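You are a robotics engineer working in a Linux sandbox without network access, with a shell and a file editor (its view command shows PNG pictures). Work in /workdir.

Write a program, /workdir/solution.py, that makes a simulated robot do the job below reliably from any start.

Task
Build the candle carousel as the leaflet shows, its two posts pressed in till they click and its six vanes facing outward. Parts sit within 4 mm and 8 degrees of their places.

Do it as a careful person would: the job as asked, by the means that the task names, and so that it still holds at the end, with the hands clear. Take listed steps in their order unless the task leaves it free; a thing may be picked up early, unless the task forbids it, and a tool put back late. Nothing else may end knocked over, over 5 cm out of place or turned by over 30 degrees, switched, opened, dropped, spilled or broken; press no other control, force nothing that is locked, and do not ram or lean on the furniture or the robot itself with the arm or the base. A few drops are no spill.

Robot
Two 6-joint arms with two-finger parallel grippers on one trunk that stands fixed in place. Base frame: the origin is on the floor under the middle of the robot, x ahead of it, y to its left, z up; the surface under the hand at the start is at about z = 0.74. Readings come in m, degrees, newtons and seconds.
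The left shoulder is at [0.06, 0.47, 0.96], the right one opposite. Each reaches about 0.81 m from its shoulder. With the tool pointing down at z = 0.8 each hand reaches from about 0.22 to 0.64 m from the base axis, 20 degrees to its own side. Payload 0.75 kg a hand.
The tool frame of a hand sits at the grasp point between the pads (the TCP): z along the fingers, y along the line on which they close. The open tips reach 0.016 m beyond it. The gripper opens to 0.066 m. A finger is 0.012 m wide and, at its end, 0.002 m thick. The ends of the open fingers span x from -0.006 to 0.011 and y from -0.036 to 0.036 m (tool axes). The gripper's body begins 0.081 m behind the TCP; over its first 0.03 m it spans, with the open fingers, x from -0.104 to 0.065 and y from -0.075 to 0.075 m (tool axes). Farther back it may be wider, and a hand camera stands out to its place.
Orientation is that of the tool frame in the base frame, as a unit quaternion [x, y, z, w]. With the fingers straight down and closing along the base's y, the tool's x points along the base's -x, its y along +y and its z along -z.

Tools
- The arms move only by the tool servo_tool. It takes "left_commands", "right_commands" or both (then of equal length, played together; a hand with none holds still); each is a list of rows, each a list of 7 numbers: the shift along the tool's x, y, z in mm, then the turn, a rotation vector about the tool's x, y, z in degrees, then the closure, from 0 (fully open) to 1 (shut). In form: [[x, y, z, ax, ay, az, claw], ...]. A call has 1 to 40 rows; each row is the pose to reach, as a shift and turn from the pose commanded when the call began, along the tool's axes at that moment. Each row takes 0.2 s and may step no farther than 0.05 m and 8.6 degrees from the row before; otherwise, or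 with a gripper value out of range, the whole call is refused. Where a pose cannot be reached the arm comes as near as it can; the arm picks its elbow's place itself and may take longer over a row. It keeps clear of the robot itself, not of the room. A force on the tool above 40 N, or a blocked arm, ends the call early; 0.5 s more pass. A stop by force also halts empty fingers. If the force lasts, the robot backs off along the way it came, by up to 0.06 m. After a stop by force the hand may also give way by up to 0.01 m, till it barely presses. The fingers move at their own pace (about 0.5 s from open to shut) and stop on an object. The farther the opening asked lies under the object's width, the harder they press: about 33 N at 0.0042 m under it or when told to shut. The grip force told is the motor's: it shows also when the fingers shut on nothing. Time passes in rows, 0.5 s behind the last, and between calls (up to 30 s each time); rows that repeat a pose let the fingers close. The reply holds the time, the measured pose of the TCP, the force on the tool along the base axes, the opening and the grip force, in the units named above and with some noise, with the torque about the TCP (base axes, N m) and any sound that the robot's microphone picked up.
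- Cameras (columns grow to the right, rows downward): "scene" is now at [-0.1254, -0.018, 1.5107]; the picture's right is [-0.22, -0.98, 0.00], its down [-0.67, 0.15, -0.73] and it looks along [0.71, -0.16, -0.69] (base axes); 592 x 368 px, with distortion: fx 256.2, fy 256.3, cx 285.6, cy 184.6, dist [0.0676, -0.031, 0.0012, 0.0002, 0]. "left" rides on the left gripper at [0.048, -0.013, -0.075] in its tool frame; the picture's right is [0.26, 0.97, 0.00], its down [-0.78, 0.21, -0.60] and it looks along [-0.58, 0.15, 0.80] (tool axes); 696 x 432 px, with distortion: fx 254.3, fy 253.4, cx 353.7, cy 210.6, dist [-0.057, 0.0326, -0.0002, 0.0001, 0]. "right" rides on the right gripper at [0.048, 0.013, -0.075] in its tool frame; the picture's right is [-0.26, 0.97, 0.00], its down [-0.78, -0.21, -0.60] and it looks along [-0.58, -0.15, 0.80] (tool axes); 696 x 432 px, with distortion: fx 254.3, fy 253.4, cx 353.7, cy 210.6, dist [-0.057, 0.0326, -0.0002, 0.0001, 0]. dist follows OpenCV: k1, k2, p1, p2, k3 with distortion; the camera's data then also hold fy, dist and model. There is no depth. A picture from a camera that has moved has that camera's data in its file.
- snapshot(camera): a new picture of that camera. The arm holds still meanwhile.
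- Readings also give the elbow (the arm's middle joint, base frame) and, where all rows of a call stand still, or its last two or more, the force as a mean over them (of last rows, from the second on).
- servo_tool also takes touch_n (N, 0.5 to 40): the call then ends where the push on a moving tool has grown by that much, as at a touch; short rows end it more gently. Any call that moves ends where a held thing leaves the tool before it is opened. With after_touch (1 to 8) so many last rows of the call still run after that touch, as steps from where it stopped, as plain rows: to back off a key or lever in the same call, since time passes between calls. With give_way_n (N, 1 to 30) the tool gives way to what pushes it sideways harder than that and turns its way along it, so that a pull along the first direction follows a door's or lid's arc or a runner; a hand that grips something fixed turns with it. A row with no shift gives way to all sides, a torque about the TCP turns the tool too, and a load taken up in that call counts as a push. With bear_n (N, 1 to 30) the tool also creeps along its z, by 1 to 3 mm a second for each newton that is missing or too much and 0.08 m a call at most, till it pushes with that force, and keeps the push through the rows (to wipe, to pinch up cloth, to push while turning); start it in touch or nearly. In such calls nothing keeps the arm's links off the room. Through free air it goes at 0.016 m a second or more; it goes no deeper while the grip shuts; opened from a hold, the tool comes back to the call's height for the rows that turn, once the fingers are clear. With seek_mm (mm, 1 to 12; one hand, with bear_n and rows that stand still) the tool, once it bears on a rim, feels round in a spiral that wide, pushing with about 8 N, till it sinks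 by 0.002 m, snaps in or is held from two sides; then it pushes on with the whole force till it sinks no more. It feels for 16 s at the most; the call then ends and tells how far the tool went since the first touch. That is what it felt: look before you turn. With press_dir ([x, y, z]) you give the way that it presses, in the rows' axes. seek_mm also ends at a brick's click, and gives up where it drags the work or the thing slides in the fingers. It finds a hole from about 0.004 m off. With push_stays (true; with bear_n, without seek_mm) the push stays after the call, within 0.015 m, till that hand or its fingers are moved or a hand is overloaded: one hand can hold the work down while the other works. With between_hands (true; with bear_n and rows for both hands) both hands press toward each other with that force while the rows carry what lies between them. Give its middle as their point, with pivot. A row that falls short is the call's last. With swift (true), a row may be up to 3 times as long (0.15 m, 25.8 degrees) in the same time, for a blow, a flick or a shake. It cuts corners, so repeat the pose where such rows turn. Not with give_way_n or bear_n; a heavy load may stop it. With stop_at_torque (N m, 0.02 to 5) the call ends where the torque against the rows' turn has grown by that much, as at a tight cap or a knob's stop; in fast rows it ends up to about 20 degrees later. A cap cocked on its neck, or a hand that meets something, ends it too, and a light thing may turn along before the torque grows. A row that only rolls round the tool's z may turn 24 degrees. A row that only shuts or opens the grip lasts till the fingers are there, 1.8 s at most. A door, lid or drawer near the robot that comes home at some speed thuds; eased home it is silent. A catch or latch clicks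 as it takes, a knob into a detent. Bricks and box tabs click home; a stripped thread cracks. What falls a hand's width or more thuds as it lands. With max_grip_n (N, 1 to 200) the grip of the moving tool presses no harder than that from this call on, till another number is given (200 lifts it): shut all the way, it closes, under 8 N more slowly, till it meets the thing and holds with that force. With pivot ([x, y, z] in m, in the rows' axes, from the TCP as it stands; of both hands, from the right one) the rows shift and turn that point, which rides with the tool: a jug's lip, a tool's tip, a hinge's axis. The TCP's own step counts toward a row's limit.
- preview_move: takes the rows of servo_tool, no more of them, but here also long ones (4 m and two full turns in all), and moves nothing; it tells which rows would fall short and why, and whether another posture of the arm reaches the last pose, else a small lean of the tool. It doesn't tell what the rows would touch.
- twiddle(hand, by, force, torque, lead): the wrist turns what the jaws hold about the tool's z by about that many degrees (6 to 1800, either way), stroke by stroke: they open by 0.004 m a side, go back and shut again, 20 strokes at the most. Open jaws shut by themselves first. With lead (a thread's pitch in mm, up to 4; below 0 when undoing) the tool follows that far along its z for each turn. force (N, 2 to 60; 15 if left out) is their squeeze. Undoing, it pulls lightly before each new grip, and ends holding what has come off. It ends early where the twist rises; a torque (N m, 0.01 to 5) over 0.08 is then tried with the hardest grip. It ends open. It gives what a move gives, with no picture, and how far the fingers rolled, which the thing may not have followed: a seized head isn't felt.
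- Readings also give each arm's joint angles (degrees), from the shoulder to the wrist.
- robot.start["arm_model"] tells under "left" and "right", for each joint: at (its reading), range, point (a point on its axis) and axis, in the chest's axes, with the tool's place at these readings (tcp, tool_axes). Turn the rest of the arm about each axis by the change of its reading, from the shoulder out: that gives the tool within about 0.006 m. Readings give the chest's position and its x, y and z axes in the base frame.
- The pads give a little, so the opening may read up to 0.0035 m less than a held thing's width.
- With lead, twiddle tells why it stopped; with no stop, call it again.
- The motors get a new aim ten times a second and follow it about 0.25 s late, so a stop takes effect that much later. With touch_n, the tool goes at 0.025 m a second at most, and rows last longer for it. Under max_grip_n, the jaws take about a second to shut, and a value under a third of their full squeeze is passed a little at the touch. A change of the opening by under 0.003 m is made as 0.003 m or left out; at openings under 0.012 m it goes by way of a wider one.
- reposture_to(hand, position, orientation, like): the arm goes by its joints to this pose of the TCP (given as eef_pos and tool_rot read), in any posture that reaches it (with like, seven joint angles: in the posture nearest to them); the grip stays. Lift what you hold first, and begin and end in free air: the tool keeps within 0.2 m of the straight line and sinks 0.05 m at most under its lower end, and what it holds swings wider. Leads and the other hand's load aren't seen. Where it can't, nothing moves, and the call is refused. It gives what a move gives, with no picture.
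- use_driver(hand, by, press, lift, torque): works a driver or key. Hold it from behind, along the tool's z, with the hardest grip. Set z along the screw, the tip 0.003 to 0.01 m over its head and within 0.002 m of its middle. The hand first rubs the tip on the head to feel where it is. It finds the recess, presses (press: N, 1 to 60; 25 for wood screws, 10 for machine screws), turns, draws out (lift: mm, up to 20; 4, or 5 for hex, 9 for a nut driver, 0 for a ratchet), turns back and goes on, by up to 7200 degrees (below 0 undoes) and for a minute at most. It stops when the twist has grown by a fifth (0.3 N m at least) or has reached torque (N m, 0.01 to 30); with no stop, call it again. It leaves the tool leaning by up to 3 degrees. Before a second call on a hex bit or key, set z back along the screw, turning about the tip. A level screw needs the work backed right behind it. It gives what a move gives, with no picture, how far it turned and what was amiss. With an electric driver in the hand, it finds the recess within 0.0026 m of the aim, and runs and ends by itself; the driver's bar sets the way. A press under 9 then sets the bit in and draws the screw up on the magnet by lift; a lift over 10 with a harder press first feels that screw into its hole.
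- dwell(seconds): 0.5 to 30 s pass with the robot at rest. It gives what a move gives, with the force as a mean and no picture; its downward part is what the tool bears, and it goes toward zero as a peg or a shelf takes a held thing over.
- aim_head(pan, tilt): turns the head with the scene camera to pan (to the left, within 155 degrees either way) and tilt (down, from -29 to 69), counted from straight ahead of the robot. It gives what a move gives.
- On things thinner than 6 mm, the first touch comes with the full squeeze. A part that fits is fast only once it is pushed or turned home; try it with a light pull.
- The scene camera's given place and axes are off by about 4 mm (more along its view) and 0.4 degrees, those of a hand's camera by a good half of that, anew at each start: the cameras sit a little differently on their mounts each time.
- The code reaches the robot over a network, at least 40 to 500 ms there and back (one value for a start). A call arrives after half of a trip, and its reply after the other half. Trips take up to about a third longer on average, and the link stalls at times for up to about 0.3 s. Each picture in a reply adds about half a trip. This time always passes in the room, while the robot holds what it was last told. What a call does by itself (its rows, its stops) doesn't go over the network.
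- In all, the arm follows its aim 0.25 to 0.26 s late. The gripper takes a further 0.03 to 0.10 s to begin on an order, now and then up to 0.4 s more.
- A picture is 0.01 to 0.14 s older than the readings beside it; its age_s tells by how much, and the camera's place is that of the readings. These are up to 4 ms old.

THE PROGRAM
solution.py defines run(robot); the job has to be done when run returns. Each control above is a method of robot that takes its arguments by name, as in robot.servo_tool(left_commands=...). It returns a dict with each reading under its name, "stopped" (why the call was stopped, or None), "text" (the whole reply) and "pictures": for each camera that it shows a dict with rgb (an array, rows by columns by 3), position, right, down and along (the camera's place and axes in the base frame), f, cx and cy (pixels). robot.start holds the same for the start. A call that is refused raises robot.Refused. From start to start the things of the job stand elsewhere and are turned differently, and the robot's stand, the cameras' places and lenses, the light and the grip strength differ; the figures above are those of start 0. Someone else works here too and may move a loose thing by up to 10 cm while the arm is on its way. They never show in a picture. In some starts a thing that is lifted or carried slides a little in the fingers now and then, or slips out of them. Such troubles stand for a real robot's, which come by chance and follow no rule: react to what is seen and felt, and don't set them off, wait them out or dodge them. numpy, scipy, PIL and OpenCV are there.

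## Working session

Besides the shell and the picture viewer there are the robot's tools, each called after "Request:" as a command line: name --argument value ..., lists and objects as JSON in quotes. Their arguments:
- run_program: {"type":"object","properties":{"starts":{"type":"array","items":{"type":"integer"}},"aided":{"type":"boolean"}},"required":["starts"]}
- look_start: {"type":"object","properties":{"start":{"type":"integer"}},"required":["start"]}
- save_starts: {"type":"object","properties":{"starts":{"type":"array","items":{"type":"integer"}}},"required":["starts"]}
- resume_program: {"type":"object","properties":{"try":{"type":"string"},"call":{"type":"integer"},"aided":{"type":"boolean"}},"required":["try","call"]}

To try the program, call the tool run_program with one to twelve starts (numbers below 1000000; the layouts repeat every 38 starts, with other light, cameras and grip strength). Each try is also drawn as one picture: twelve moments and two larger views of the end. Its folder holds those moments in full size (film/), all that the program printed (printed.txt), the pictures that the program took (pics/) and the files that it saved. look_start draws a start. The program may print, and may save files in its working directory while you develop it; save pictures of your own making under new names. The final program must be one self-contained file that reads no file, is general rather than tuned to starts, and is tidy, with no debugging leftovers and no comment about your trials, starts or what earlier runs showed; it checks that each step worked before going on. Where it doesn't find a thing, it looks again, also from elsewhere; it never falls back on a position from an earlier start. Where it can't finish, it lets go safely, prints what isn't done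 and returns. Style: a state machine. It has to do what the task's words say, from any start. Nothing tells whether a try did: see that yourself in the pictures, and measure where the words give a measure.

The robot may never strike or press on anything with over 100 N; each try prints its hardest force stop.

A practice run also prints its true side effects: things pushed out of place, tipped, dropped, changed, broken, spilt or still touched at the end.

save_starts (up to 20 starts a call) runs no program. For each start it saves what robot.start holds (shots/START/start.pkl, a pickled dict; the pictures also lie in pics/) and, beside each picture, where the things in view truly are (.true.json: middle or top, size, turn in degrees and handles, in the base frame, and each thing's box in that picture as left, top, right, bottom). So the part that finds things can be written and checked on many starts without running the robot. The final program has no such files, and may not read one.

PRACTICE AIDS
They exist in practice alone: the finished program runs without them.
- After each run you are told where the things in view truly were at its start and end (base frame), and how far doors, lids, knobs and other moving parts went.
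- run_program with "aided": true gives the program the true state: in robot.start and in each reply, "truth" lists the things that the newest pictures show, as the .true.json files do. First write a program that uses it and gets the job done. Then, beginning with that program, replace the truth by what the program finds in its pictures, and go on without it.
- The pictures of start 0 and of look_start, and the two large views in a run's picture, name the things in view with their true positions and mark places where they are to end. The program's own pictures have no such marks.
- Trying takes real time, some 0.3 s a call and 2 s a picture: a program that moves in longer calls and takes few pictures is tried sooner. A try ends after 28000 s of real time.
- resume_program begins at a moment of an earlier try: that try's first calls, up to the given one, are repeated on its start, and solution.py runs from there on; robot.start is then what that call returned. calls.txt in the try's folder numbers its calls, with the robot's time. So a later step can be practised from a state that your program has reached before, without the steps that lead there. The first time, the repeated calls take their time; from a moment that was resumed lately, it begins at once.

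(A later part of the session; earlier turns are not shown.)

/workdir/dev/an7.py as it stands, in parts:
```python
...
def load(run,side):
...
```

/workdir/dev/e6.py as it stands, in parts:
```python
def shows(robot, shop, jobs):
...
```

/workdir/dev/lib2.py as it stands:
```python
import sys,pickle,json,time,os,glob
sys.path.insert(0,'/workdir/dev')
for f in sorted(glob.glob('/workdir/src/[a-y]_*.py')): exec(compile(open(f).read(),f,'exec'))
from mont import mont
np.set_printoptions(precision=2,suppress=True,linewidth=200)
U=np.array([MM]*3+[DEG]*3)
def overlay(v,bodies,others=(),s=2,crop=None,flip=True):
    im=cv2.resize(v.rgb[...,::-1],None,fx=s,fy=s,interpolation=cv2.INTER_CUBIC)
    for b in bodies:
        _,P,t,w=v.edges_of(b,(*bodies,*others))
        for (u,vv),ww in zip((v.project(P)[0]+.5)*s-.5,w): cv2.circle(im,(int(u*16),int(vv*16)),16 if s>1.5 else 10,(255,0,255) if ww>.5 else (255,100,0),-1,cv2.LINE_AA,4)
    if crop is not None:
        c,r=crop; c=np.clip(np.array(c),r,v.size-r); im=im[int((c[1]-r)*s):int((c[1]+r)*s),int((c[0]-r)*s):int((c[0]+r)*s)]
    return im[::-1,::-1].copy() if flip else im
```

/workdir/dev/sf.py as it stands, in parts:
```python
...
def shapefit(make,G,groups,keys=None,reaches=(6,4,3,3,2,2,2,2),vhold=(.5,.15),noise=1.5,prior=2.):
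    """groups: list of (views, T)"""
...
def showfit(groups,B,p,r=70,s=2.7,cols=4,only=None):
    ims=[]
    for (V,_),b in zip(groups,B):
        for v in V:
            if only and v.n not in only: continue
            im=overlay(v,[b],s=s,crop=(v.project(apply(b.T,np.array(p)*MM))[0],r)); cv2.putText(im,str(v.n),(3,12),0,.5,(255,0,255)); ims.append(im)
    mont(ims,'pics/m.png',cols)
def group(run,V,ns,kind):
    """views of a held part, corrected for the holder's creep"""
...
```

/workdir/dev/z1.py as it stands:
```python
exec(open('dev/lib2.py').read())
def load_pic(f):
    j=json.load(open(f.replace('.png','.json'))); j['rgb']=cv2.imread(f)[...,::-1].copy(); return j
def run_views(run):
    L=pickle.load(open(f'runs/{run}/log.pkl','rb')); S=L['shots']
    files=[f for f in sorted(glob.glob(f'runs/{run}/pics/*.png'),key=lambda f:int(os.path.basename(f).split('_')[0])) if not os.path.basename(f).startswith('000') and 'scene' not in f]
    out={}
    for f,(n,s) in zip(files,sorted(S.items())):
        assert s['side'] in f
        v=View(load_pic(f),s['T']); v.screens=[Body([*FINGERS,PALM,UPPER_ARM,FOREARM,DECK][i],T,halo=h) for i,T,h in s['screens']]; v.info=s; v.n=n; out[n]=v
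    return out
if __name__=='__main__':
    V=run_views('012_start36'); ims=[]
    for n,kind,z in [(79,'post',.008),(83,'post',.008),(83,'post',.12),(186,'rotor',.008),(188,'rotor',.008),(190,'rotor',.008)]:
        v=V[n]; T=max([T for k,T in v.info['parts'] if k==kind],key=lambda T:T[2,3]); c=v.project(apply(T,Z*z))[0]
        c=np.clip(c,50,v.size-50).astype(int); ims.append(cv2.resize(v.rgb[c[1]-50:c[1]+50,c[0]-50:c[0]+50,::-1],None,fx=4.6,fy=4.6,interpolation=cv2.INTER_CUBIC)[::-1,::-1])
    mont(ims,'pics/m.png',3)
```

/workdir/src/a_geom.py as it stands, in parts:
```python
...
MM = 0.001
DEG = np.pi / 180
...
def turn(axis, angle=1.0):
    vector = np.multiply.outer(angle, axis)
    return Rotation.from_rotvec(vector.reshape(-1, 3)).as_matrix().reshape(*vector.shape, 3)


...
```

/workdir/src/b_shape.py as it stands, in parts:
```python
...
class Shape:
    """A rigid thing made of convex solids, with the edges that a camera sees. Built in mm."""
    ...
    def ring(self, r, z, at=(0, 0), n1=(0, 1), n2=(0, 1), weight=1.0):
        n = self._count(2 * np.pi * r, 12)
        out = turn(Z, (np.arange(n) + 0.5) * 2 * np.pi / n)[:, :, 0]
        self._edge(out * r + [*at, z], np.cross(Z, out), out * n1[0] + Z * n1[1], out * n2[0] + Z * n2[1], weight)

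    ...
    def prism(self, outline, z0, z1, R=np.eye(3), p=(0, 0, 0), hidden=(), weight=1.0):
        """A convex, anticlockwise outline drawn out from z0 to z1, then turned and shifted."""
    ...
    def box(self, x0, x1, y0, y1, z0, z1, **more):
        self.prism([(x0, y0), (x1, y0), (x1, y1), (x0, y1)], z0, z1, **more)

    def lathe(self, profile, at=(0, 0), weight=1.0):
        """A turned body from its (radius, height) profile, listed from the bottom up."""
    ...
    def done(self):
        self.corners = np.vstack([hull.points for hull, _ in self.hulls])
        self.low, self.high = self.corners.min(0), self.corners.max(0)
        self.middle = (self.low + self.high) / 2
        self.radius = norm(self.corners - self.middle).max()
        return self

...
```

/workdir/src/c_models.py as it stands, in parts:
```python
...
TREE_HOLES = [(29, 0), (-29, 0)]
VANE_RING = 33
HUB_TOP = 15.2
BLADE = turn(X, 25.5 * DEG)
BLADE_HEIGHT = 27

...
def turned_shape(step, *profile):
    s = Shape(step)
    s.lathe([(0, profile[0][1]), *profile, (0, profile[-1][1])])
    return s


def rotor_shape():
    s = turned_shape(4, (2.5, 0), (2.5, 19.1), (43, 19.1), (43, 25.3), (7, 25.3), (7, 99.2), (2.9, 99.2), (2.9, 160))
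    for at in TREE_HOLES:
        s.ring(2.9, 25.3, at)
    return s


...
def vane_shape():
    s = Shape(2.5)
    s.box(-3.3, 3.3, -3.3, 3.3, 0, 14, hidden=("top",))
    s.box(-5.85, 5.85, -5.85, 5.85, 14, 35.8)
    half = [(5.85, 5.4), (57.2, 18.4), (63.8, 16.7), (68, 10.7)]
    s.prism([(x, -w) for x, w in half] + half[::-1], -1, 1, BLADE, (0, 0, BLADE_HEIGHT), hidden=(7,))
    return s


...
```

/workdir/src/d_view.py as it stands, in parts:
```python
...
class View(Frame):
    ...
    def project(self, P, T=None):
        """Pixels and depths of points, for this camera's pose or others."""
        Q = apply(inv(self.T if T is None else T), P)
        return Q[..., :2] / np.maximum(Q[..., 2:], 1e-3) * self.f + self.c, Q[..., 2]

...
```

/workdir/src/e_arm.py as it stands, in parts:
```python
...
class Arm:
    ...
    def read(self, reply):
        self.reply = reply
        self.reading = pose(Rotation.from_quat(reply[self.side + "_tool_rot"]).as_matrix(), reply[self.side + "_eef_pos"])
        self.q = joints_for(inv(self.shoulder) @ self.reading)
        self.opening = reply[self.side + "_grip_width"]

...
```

View /workdir/pics/m.png

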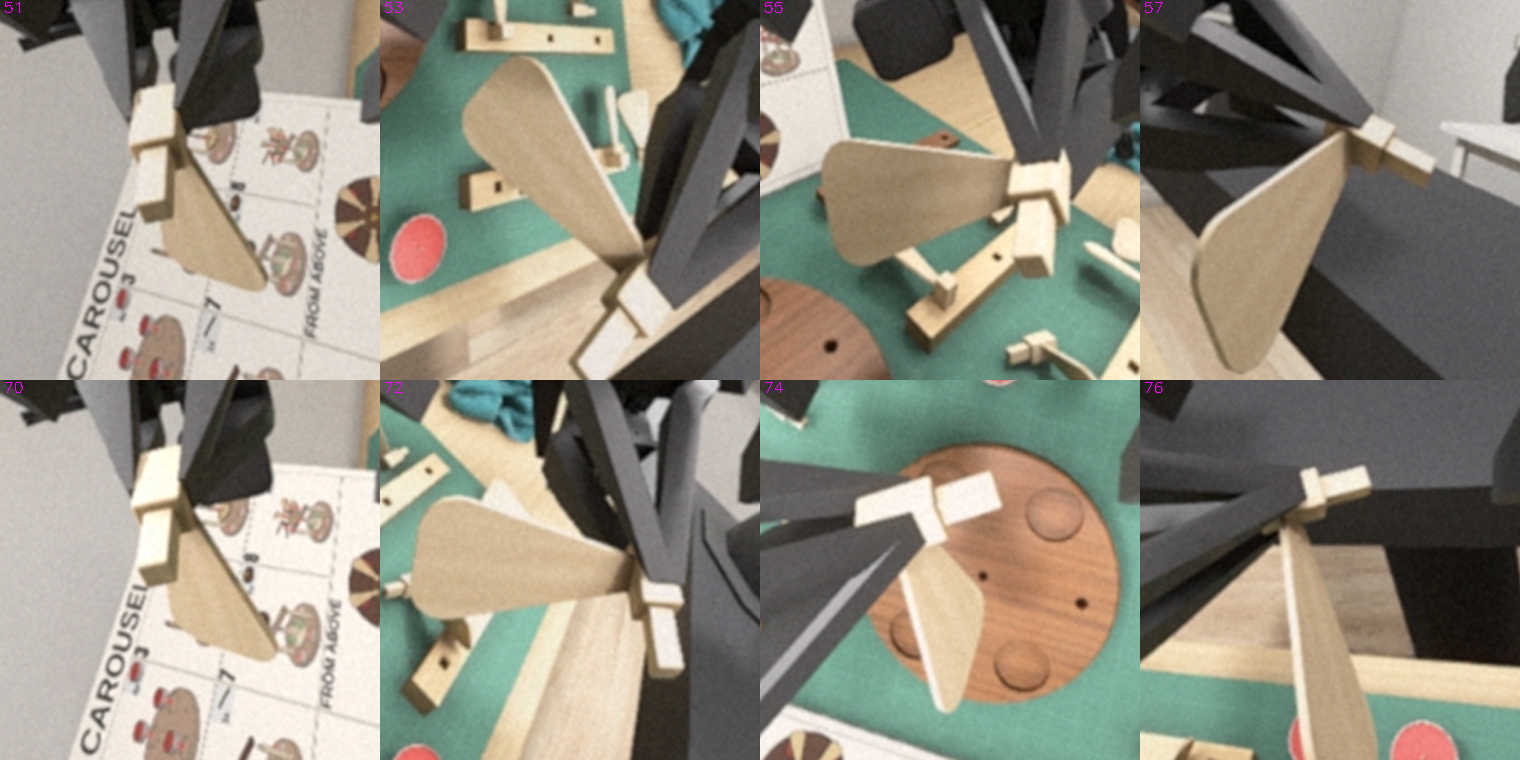

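```bash
cd /workdir; export OMP_NUM_THREADS=1; cat > dev/sf2.py <<'EOF'
exec(open('dev/sf.py').read())
V=run_views('018_start11'); W=run_views('016_start11')
groups=[group('018_start11',V,(49,51,53,55,57),'vane'),group('016_start11',W,(68,70,72,74,76),'vane')]
G=dict(px=3.3,py=3.3,z0=14,bx=5.85,by=5.85,z1=35.8,w0=5.4,x1=57.2,w1=18.4,x2=62,w2=17.8,x3=66,w3=15,x4=68,w4=10,t=1,a=25.5,h=27,oy=0)
def make(g):
    s = Shape(1.5)
    s.box(-g['px'], g['px'], -g['py'], g['py'], 0, g['z0'], hidden=("top",))
    s.box(-g['bx'], g['bx'], -g['by'], g['by'], g['z0'], g['z1'])
    half = [(g['bx'], g['w0'])]+[(g['x%d'%i],g['w%d'%i]) for i in (1,2,3,4)]
    s.prism([(x, -w) for x, w in half] + half[::-1], -g['t'], g['t'], turn(X,g['a']*DEG), (0, g['oy'], g['h']), hidden=(9,))
    return s.done()
B=shapefit(make,G,groups); showfit(groups,B,(25,0,22),r=100,s=1.9,only=(51,53,55,57,70,72,74,76))
EOF
python dev/sf2.py
cat > dev/sf3.py <<'EOF'
exec(open('dev/sf.py').read())
V=run_views('018_start11'); W=run_views('012_start36'); print([(n,v.info['side'][0]) for n,v in W.items() if n>60])
groups=[group('018_start11',V,(72,74,76,78,80),'post'),group('012_start36',W,(77,79,81,83),'post')]
G=dict(rp=3.8,z0=11.3,r=8,L=129,zg=26,wg=2.5,dg=1.2,rq=3.8,z1=11.3,zh=26)
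def make(g):
    r=g['r'];L=g['L'];w=g['wg'];d=g['dg']
    s=Shape(1.5); s.lathe([(0,0),(g['rp'],0),(g['rp'],g['z0']),(r,g['z0']),(r,g['zg']-w),(r-d,g['zg']),(r,g['zg']+w),(r,L-g['zh']-w),(r-d,L-g['zh']),(r,L-g['zh']+w),(r,L-g['z1']),(g['rq'],L-g['z1']),(g['rq'],L),(0,L)]); return s.done()
B=shapefit(make,G,groups); showfit(groups,B,(0,0,20),r=70,s=2.7,only=(74,76,78,80,79,81,83)); os.rename('pics/m.png','pics/m2.png')
groups=[group('018_start11',V,(96,98,100,102,104),'rotor'),group('012_start36',W,(184,186,188,190),'rotor')]
G=dict(rp=2.5,z0=19.1,r=43,z1=25.3,rs=7,z2=99.2,rq=2.9,L=160)
def make(g):
    s=Shape(2); s.lathe([(0,0),(g['rp'],0),(g['rp'],g['z0']),(g['r'],g['z0']),(g['r'],g['z1']),(g['rs'],g['z1']),(g['rs'],g['z2']),(g['rq'],g['z2']),(g['rq'],g['L']),(0,g['L'])]); return s.done()
B=shapefit(make,G,groups); showfit(groups,B,(0,0,20),r=100,s=1.9,only=(98,100,102,104,186,188,190)); os.rename('pics/m.png','pics/m3.png')
EOF
cp pics/m.png pics/m1.png; python dev/sf3.py
```

```text
px=3.41±0.08 py=3.31±0.09 z0=15.09±0.17 bx=5.77±0.10 by=5.68±0.11 z1=34.90±0.27 w0=5.15±0.13 x1=56.69±0.87 w1=18.03±0.22 x2=61.58±0.72 w2=17.64±0.33 x3=65.82±0.65 w3=14.61±0.68 x4=68.01±0.19 w4=10.20±0.83 t=1.33±0.06 a=27.75±0.48 h=25.92±0.17 oy=0.40±0.20
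['49:0.83', '51:0.88', '53:0.85', '55:0.85', '57:0.92']
['68:0.73', '70:0.89', '72:0.83', '74:0.90', '76:0.94']
[(61, 'l'), (62, 'r'), (66, 'l'), (74, 'l'), (77, 'l'), (79, 'r'), (81, 'r'), (83, 'r'), (88, 'l'), (90, 'r'), (94, 'l'), (99, 'l'), (104, 'l'), (109, 'l'), (112, 'l'), (119, 'l'), (123, 'l'), (124, 'r'), (128, 'l'), (134, 'l'), (137, 'l'), (139, 'r'), (143, 'l'), (148, 'l'), (153, 'l'), (158, 'l'), (161, 'l'), (167, 'l'), (171, 'l'), (172, 'r'), (176, 'l'), (182, 'l'), (184, 'l'), (186, 'r'), (188, 'r'), (190, 'r'), (194, 'l'), (196, 'r'), (200, 'l'), (205, 'l'), (210, 'l'), (215, 'l'), (218, 'l'), (221, 'l'), (222, 'r')]
rp=3.87±0.09 z0=11.62±0.21 r=7.95±0.03 L=127.92±0.33 zg=26.47±0.25 wg=2.55±0.17 dg=1.78±0.26 rq=3.99±0.07 z1=11.14±0.20 zh=26.01±0.28
['72:0.77', '74:0.75', '76:0.80', '78:0.84', '80:0.20']
['77:0.81', '79:0.85', '81:0.84', '83:0.83']
rp=2.86±0.13 z0=17.91±0.24 r=42.91±0.10 z1=25.23±0.24 rs=6.96±0.05 z2=99.25±0.34 rq=2.94±0.04 L=158.34±0.44
['96:0.84', '98:0.73', '100:0.79', '102:0.78', '104:0.82']
['184:0.89', '186:0.78', '188:0.57', '190:0.71']
```

View /workdir/pics/m2.png

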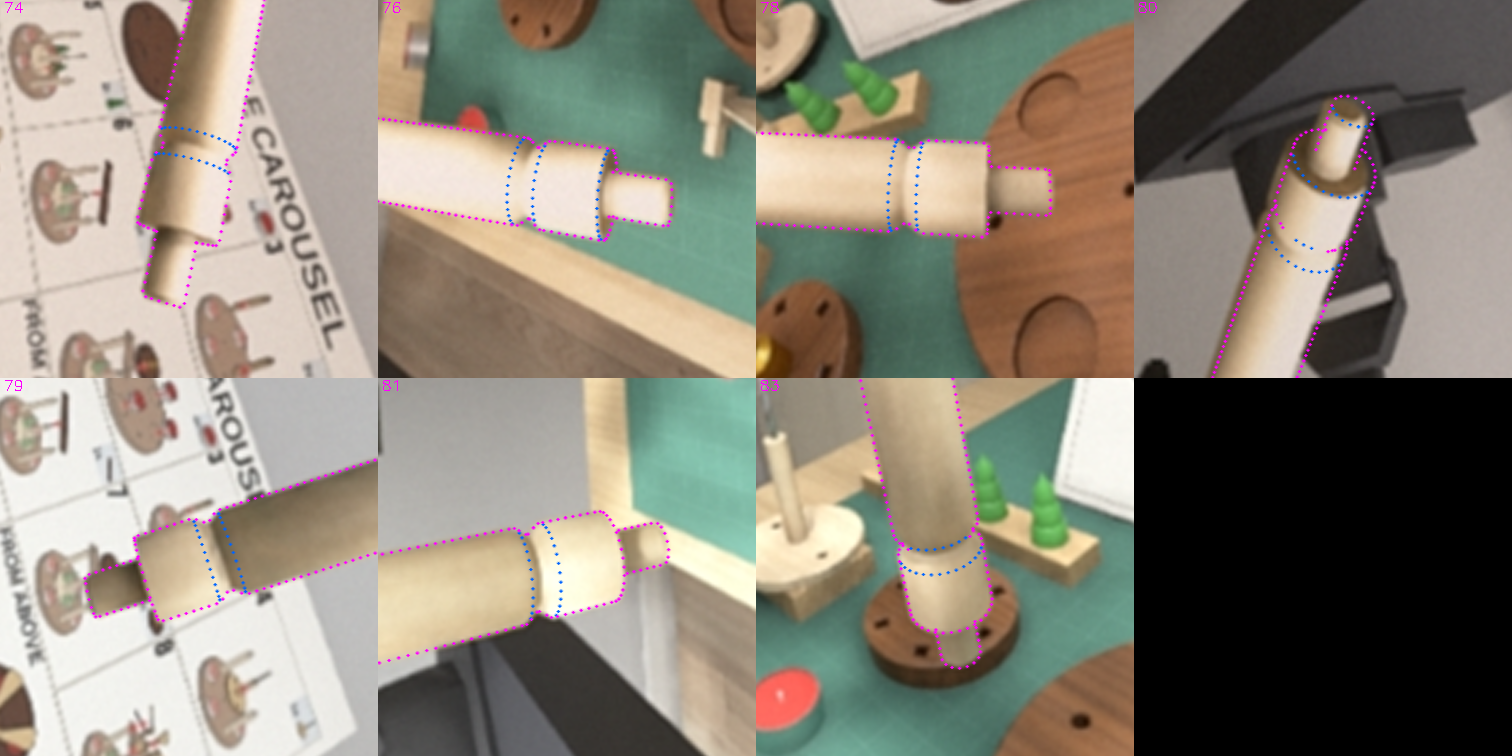

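View /workdir/pics/m3.png

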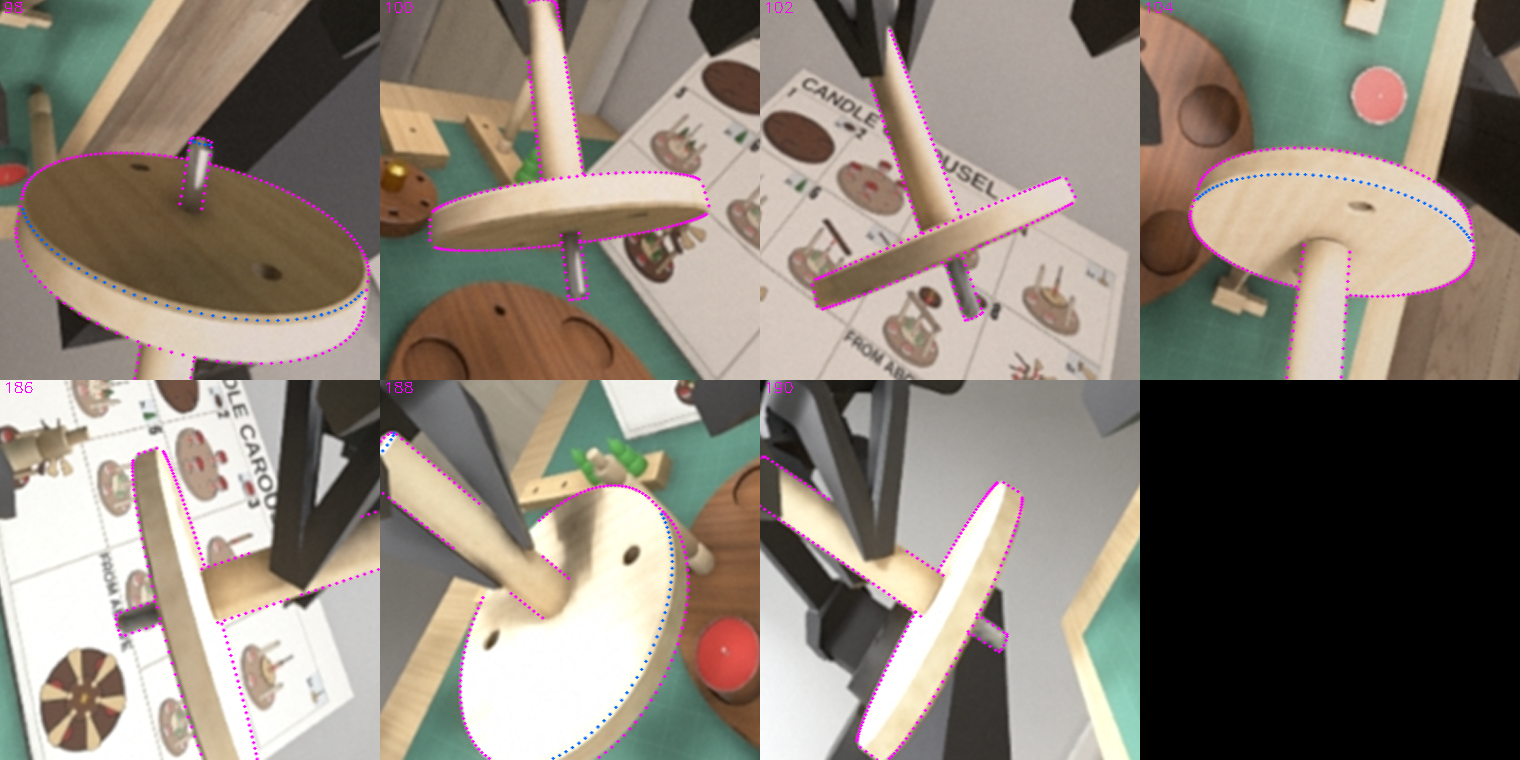

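```bash
cd /workdir; export OMP_NUM_THREADS=1; python - <<'EOF'
s=open('src/c_models.py').read()
s=s.replace('BLADE = turn(X, 25.5 * DEG)\nBLADE_HEIGHT = 27','BLADE = turn(X, 27.8 * DEG)\nBLADE_HEIGHT = 26')
s=s.replace('''    s = turned_shape(4, (2.5, 0), (2.5, 19.1), (43, 19.1), (43, 25.3), (7, 25.3), (7, 99.2), (2.9, 99.2), (2.9, 160))
    for at in TREE_HOLES:
        s.ring(2.9, 25.3, at)
    return s
''','''    s = turned_shape(4, (2.9, 0), (2.9, 18.4), (42.9, 18.4), (42.9, DISC_TOP), (7, DISC_TOP), (7, 99.6), (2.9, 99.6),
                     (2.9, 159.2))
    for at in TREE_HOLES:
        s.ring(2.9, DISC_TOP, at)
    return s


def post_shape():
    grooves = [(r, z + dz) for z in (26.7, 102.3) for r, dz in ((8, -2.5), (6.3, 0), (8, 2.5))]
    return turned_shape(3, (3.9, 0), (3.9, 11.8), (8, 11.8), *grooves, (8, 117.2), (3.9, 117.2), (3.9, 128.5))


def tree_shape():
    return turned_shape(2, (2.85, 0), (2.85, 6.7), (11.8, 6.7), (10.7, 19), (9.8, 20.1), (8, 31.3), (7, 32.4),
                        (6, 41.7), (0.4, 51.7))
''')
s=s.replace('VANE_RING = 33','DISC_TOP = 25.6\nVANE_RING = 33')
s=s.replace('''    s.box(-3.3, 3.3, -3.3, 3.3, 0, 14, hidden=("top",))
    s.box(-5.85, 5.85, -5.85, 5.85, 14, 35.8)
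    half = [(5.85, 5.4), (57.2, 18.4), (63.8, 16.7), (68, 10.7)]
    s.prism([(x, -w) for x, w in half] + half[::-1], -1, 1, BLADE, (0, 0, BLADE_HEIGHT), hidden=(7,))''','''    s.box(-3.4, 3.4, -3.4, 3.4, 0, 15.1, hidden=("top",))
    s.box(-5.75, 5.75, -5.75, 5.75, 15.1, 35)
    half = [(5.75, 5.2), (56.7, 18), (61.6, 17.6), (65.8, 14.6), (68, 10.2)]
    s.prism([(x, -w) for x, w in half] + half[::-1], -1.3, 1.3, BLADE, (0, 0, BLADE_HEIGHT), hidden=(9,))''')
import re
s=re.sub(r'"post": turned_shape.*\n','"post": post_shape().done(),\n',s); s=re.sub(r'"tree": turned_shape.*\n','"tree": tree_shape().done(),\n',s)
open('src/c_models.py','w').write(s)
EOF
grep -A8 "pick hub" runs/018_start36/printed.txt; python -c "
__name__='z'
exec(open('dev/z1.py').read())
L=pickle.load(open('runs/018_start36/log.pkl','rb'))
for n,name,kw,o in L['calls']:
    if 74<n<84 and name!='snapshot': print(n,len(list(kw.values())[0]),np.array(list(kw.values())[0][-1]),o['left_eef_pos'],o['left_contact_force'],o['left_grip_width'],o['left_grasp_force'],o['left_joint angles'],o['time_s'])
print([T for k,T in L['shots'][77]['parts'] if k=='hub'], L['shots'][77]['tool'])
"; ls runs/018_start36 runs/018_start36/film
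```

```text
pick hub left cost 0.0008324535094767967 tip [ 0.  0. 19.] z [ 0.  0. -1.] x [-1.  0.  0.]
  fit hub n=[77] moved [ 0.27  0.02 -0.24 -0.04 -0.1  -0.  ] sd [0.24 0.2  0.36 0.61 0.59 0.54] agree 0.95 130
  inhand hub n=[83] slid [-0.66  0.02  0.33] [-0.16 -1.48  0.18] sd [0.43 0.36 0.89 1.89 1.79 1.14] agree 0.20 70 open 0.0
  inhand hub n=[85, 87, 89, 91, 93] slid [-1.04 -0.29 -0.21] [ 0.29  0.34 -0.54] sd [0.29 0.27 0.24 0.67 0.99 0.56] agree 0.16 352 open 0.0
pick bridge right cost 0.19244528226644286 tip [0.  0.  2.4] z [ 0.  0. -1.] x [-0. -1.  0.]
  fit bridge n=[101] moved [-0.16 -0.08 -0.01  0.02 -0.05 -0.07] sd [0.14 0.46 0.46 0.48 0.9  0.18] agree 0.96 103
  inhand bridge n=[107] slid [-2.01  1.68  2.85] [ 0.54 -1.49 -0.7 ] sd [0.35 0.79 1.15 0.67 1.6  0.28] agree 0.79 88 open 0.023
  inhand bridge n=[109, 111, 113, 115, 117] slid [ 1.52  0.96 -2.62] [-0.26  1.44  0.59] sd [0.25 0.2  0.19 0.51 0.26 0.35] agree 0.73 388 open 0.023
75 16 [-110.11 -231.43  382.56    4.3    18.02   29.73    0.  ] [0.5007, 0.1142, 0.8314] [-9.3, 8.7, 1.5] 0.0659 0.1 [39.4, 51.1, 0.0, 52.6, -1.3, 75.2, -4.6] 181.9
76 2 [0.   0.   0.   0.   0.   0.   0.42] [0.5014, 0.1134, 0.8311] [-5.8, 5.0, 1.8] 0.0382 0.0 [39.4, 51.2, 0.0, 52.5, -1.3, 75.0, -4.9] 183.4
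78 2 [0.   0.   0.   0.   0.   0.   0.54] [0.5013, 0.1129, 0.831] [-4.9, 3.9, 1.7] 0.0299 0.1 [39.5, 51.2, 0.0, 52.5, -1.4, 74.9, -4.7] 185.4
79 8 [ 6.79 -7.61 38.45  0.94  0.97 -0.27  0.54] [0.4955, 0.1112, 0.797] [2.7, 0.1, 2.2] 0.0299 0.1 [39.7, 53.5, 0.0, 54.7, -0.7, 71.0, -4.5] 187.9
80 3 [ 0.75  3.09 12.49 -0.18  0.1  -0.19  0.54] [0.4975, 0.112, 0.7893] [2.7, -1.7, 7.1] 0.0299 0.1 [39.5, 53.8, 0.0, 55.6, -0.7, 69.1, -4.5] 189.4
81 2 [0. 0. 0. 0. 0. 0. 1.] [0.4955, 0.1137, 0.7833] [1.0, -1.5, 2.8] 0.0 25.3 [39.5, 54.2, 0.0, 56.1, -0.7, 68.9, -4.5] 190.9
82 6 [ -6.55   1.65 -52.08  -0.15  -2.19  -0.1    1.  ] [0.4928, 0.1155, 0.8042] [-0.2, -0.5, -4.5] 0.0 26.0 [39.5, 52.3, 0.0, 55.6, -0.5, 72.1, -4.6] 192.9
[array([[ 0.  ,  1.  ,  0.  ,  0.02],
       [-1.  ,  0.  ,  0.  ,  0.17],
       [ 0.  ,  0.  ,  1.  ,  0.  ],
       [ 0.  ,  0.  ,  0.  ,  1.  ]])] [[-0.7   0.71  0.02  0.02]
 [ 0.71  0.7  -0.    0.17]
 [-0.01  0.01 -1.    0.08]
 [ 0.    0.    0.    1.  ]]
runs/018_start36:
calls.txt
film
film.png
log.pkl
pics
printed.txt
solution.py
state_0038.pkl

runs/018_start36/film:
00_0s.png
01_13s.png
02_34s.png
03_55s.png
04_75s.png
05_92s.png
06_132s.png
07_158s.png
08_193s.png
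09_227s.png
10_269s.png
11_303s.png
```

```bash
cd /workdir; export OMP_NUM_THREADS=1; cat > dev/c1.py <<'EOF'
__name__='z'; exec(open('dev/z1.py').read())
NAME={'red tealight':'tealight','carousel rotor':'rotor','little tree':'tree','bridge bar':'bridge','vane hub':'hub','carousel vane':'vane','carousel post':'post'}
def truth(st):
    seen={}
    for c in ['scene','left','right']:
        for x in json.load(open(f'shots/{st}/pics/000_{c}.true.json'))['things']: seen[(x['name'],tuple(x['centre']))]=x
    T=list(seen.values()); by=[t for t in T if t['name']=='bridge bar'][0]['centre']; o=np.array([by[0]-.11,by[1]+.225,.749])
    return [dict(kind=NAME[t['name']],c=np.array(t['centre'])-o,tilt=t['tilt'],yaw=t['yaw'],z=np.array(t['foot_top_z'])-.749) for t in T]
STARTS=(0,1,3,9,10,13,14,16,30,32)
EOF
cat > dev/c2.py <<'EOF'
exec(open('dev/c1.py').read())
C=collections.defaultdict(list)
for st in STARTS:
    V=run_views(f'017_start{st}')
    for v in V.values():
        pts=[('mat',np.array([x,y,0])*MM) for x,y in ((-180,0),(130,0),(-100,120),(60,-120))]+[('table',np.array([-220,y,-9])*MM) for y in (-100,0,100)]+[('rack',np.array([-25,-182,15])*MM),('base',np.array([20,20,17])*MM)]
        for t in truth(st):
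            c=t['c'].copy()
            if t['tilt']>3: continue
            if t['kind']=='tealight': c[2]=t['z'][1]; c[0]+=.008
            if t['kind']=='hub': c[2]=.015; c[0]+=.02
            if t['kind']=='rotor': c[2]=.025; c[0]-=.02
            if t['kind']=='bridge': c[1]+=.03
            if t['kind']=='vane': c[2]+=.008
            pts.append((t['kind'],c))
        for k,p in pts:
            uv,d=v.project(p)
            if 0<d<.45 and v.at(v.free,uv,False) and v.shows(p[None])[0]:
                c=(v.soft[int(uv[1]),int(uv[0])]**2); C[k].append([np.log(c[0]/c[1]),np.log(c[1]/c[2]),np.log(c.mean())])
for k,c in C.items(): print(k,len(c),*np.percentile(c,[10,50,90],axis=0).T)
EOF
python dev/c2.py
```

```text
mat 260 [-0.35 -0.32 -0.28] [0.1  0.13 0.16] [4.9  5.03 5.23]
base 87 [0.22 0.3  0.37] [0.19 0.28 0.37] [4.93 5.13 5.26]
tealight 159 [0.37 0.73 0.9 ] [0.03 0.08 0.12] [4.87 5.11 5.31]
tree 140 [-0.57 -0.52 -0.47] [0.62 0.69 0.75] [4.48 4.73 5.02]
hub 73 [0.18 0.26 0.37] [0.14 0.33 0.91] [4.72 4.96 5.26]
vane 25 [-0.    0.    0.03] [0.   0.04 0.13] [5.48 5.55 5.58]
post 53 [0.09 0.12 0.14] [0.19 0.23 0.25] [5.09 5.27 5.39]
table 93 [-0.    0.05  0.11] [0.05 0.15 0.23] [5.37 5.47 5.56]
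rotor 31 [-0.    0.01  0.1 ] [0.   0.09 0.21] [5.33 5.51 5.57]
rack 50 [0.   0.02 0.08] [0.05 0.14 0.21] [5.37 5.5  5.55]
bridge 60 [0.3  0.33 0.36] [0.25 0.31 0.36] [4.85 4.93 5.1 ]
```

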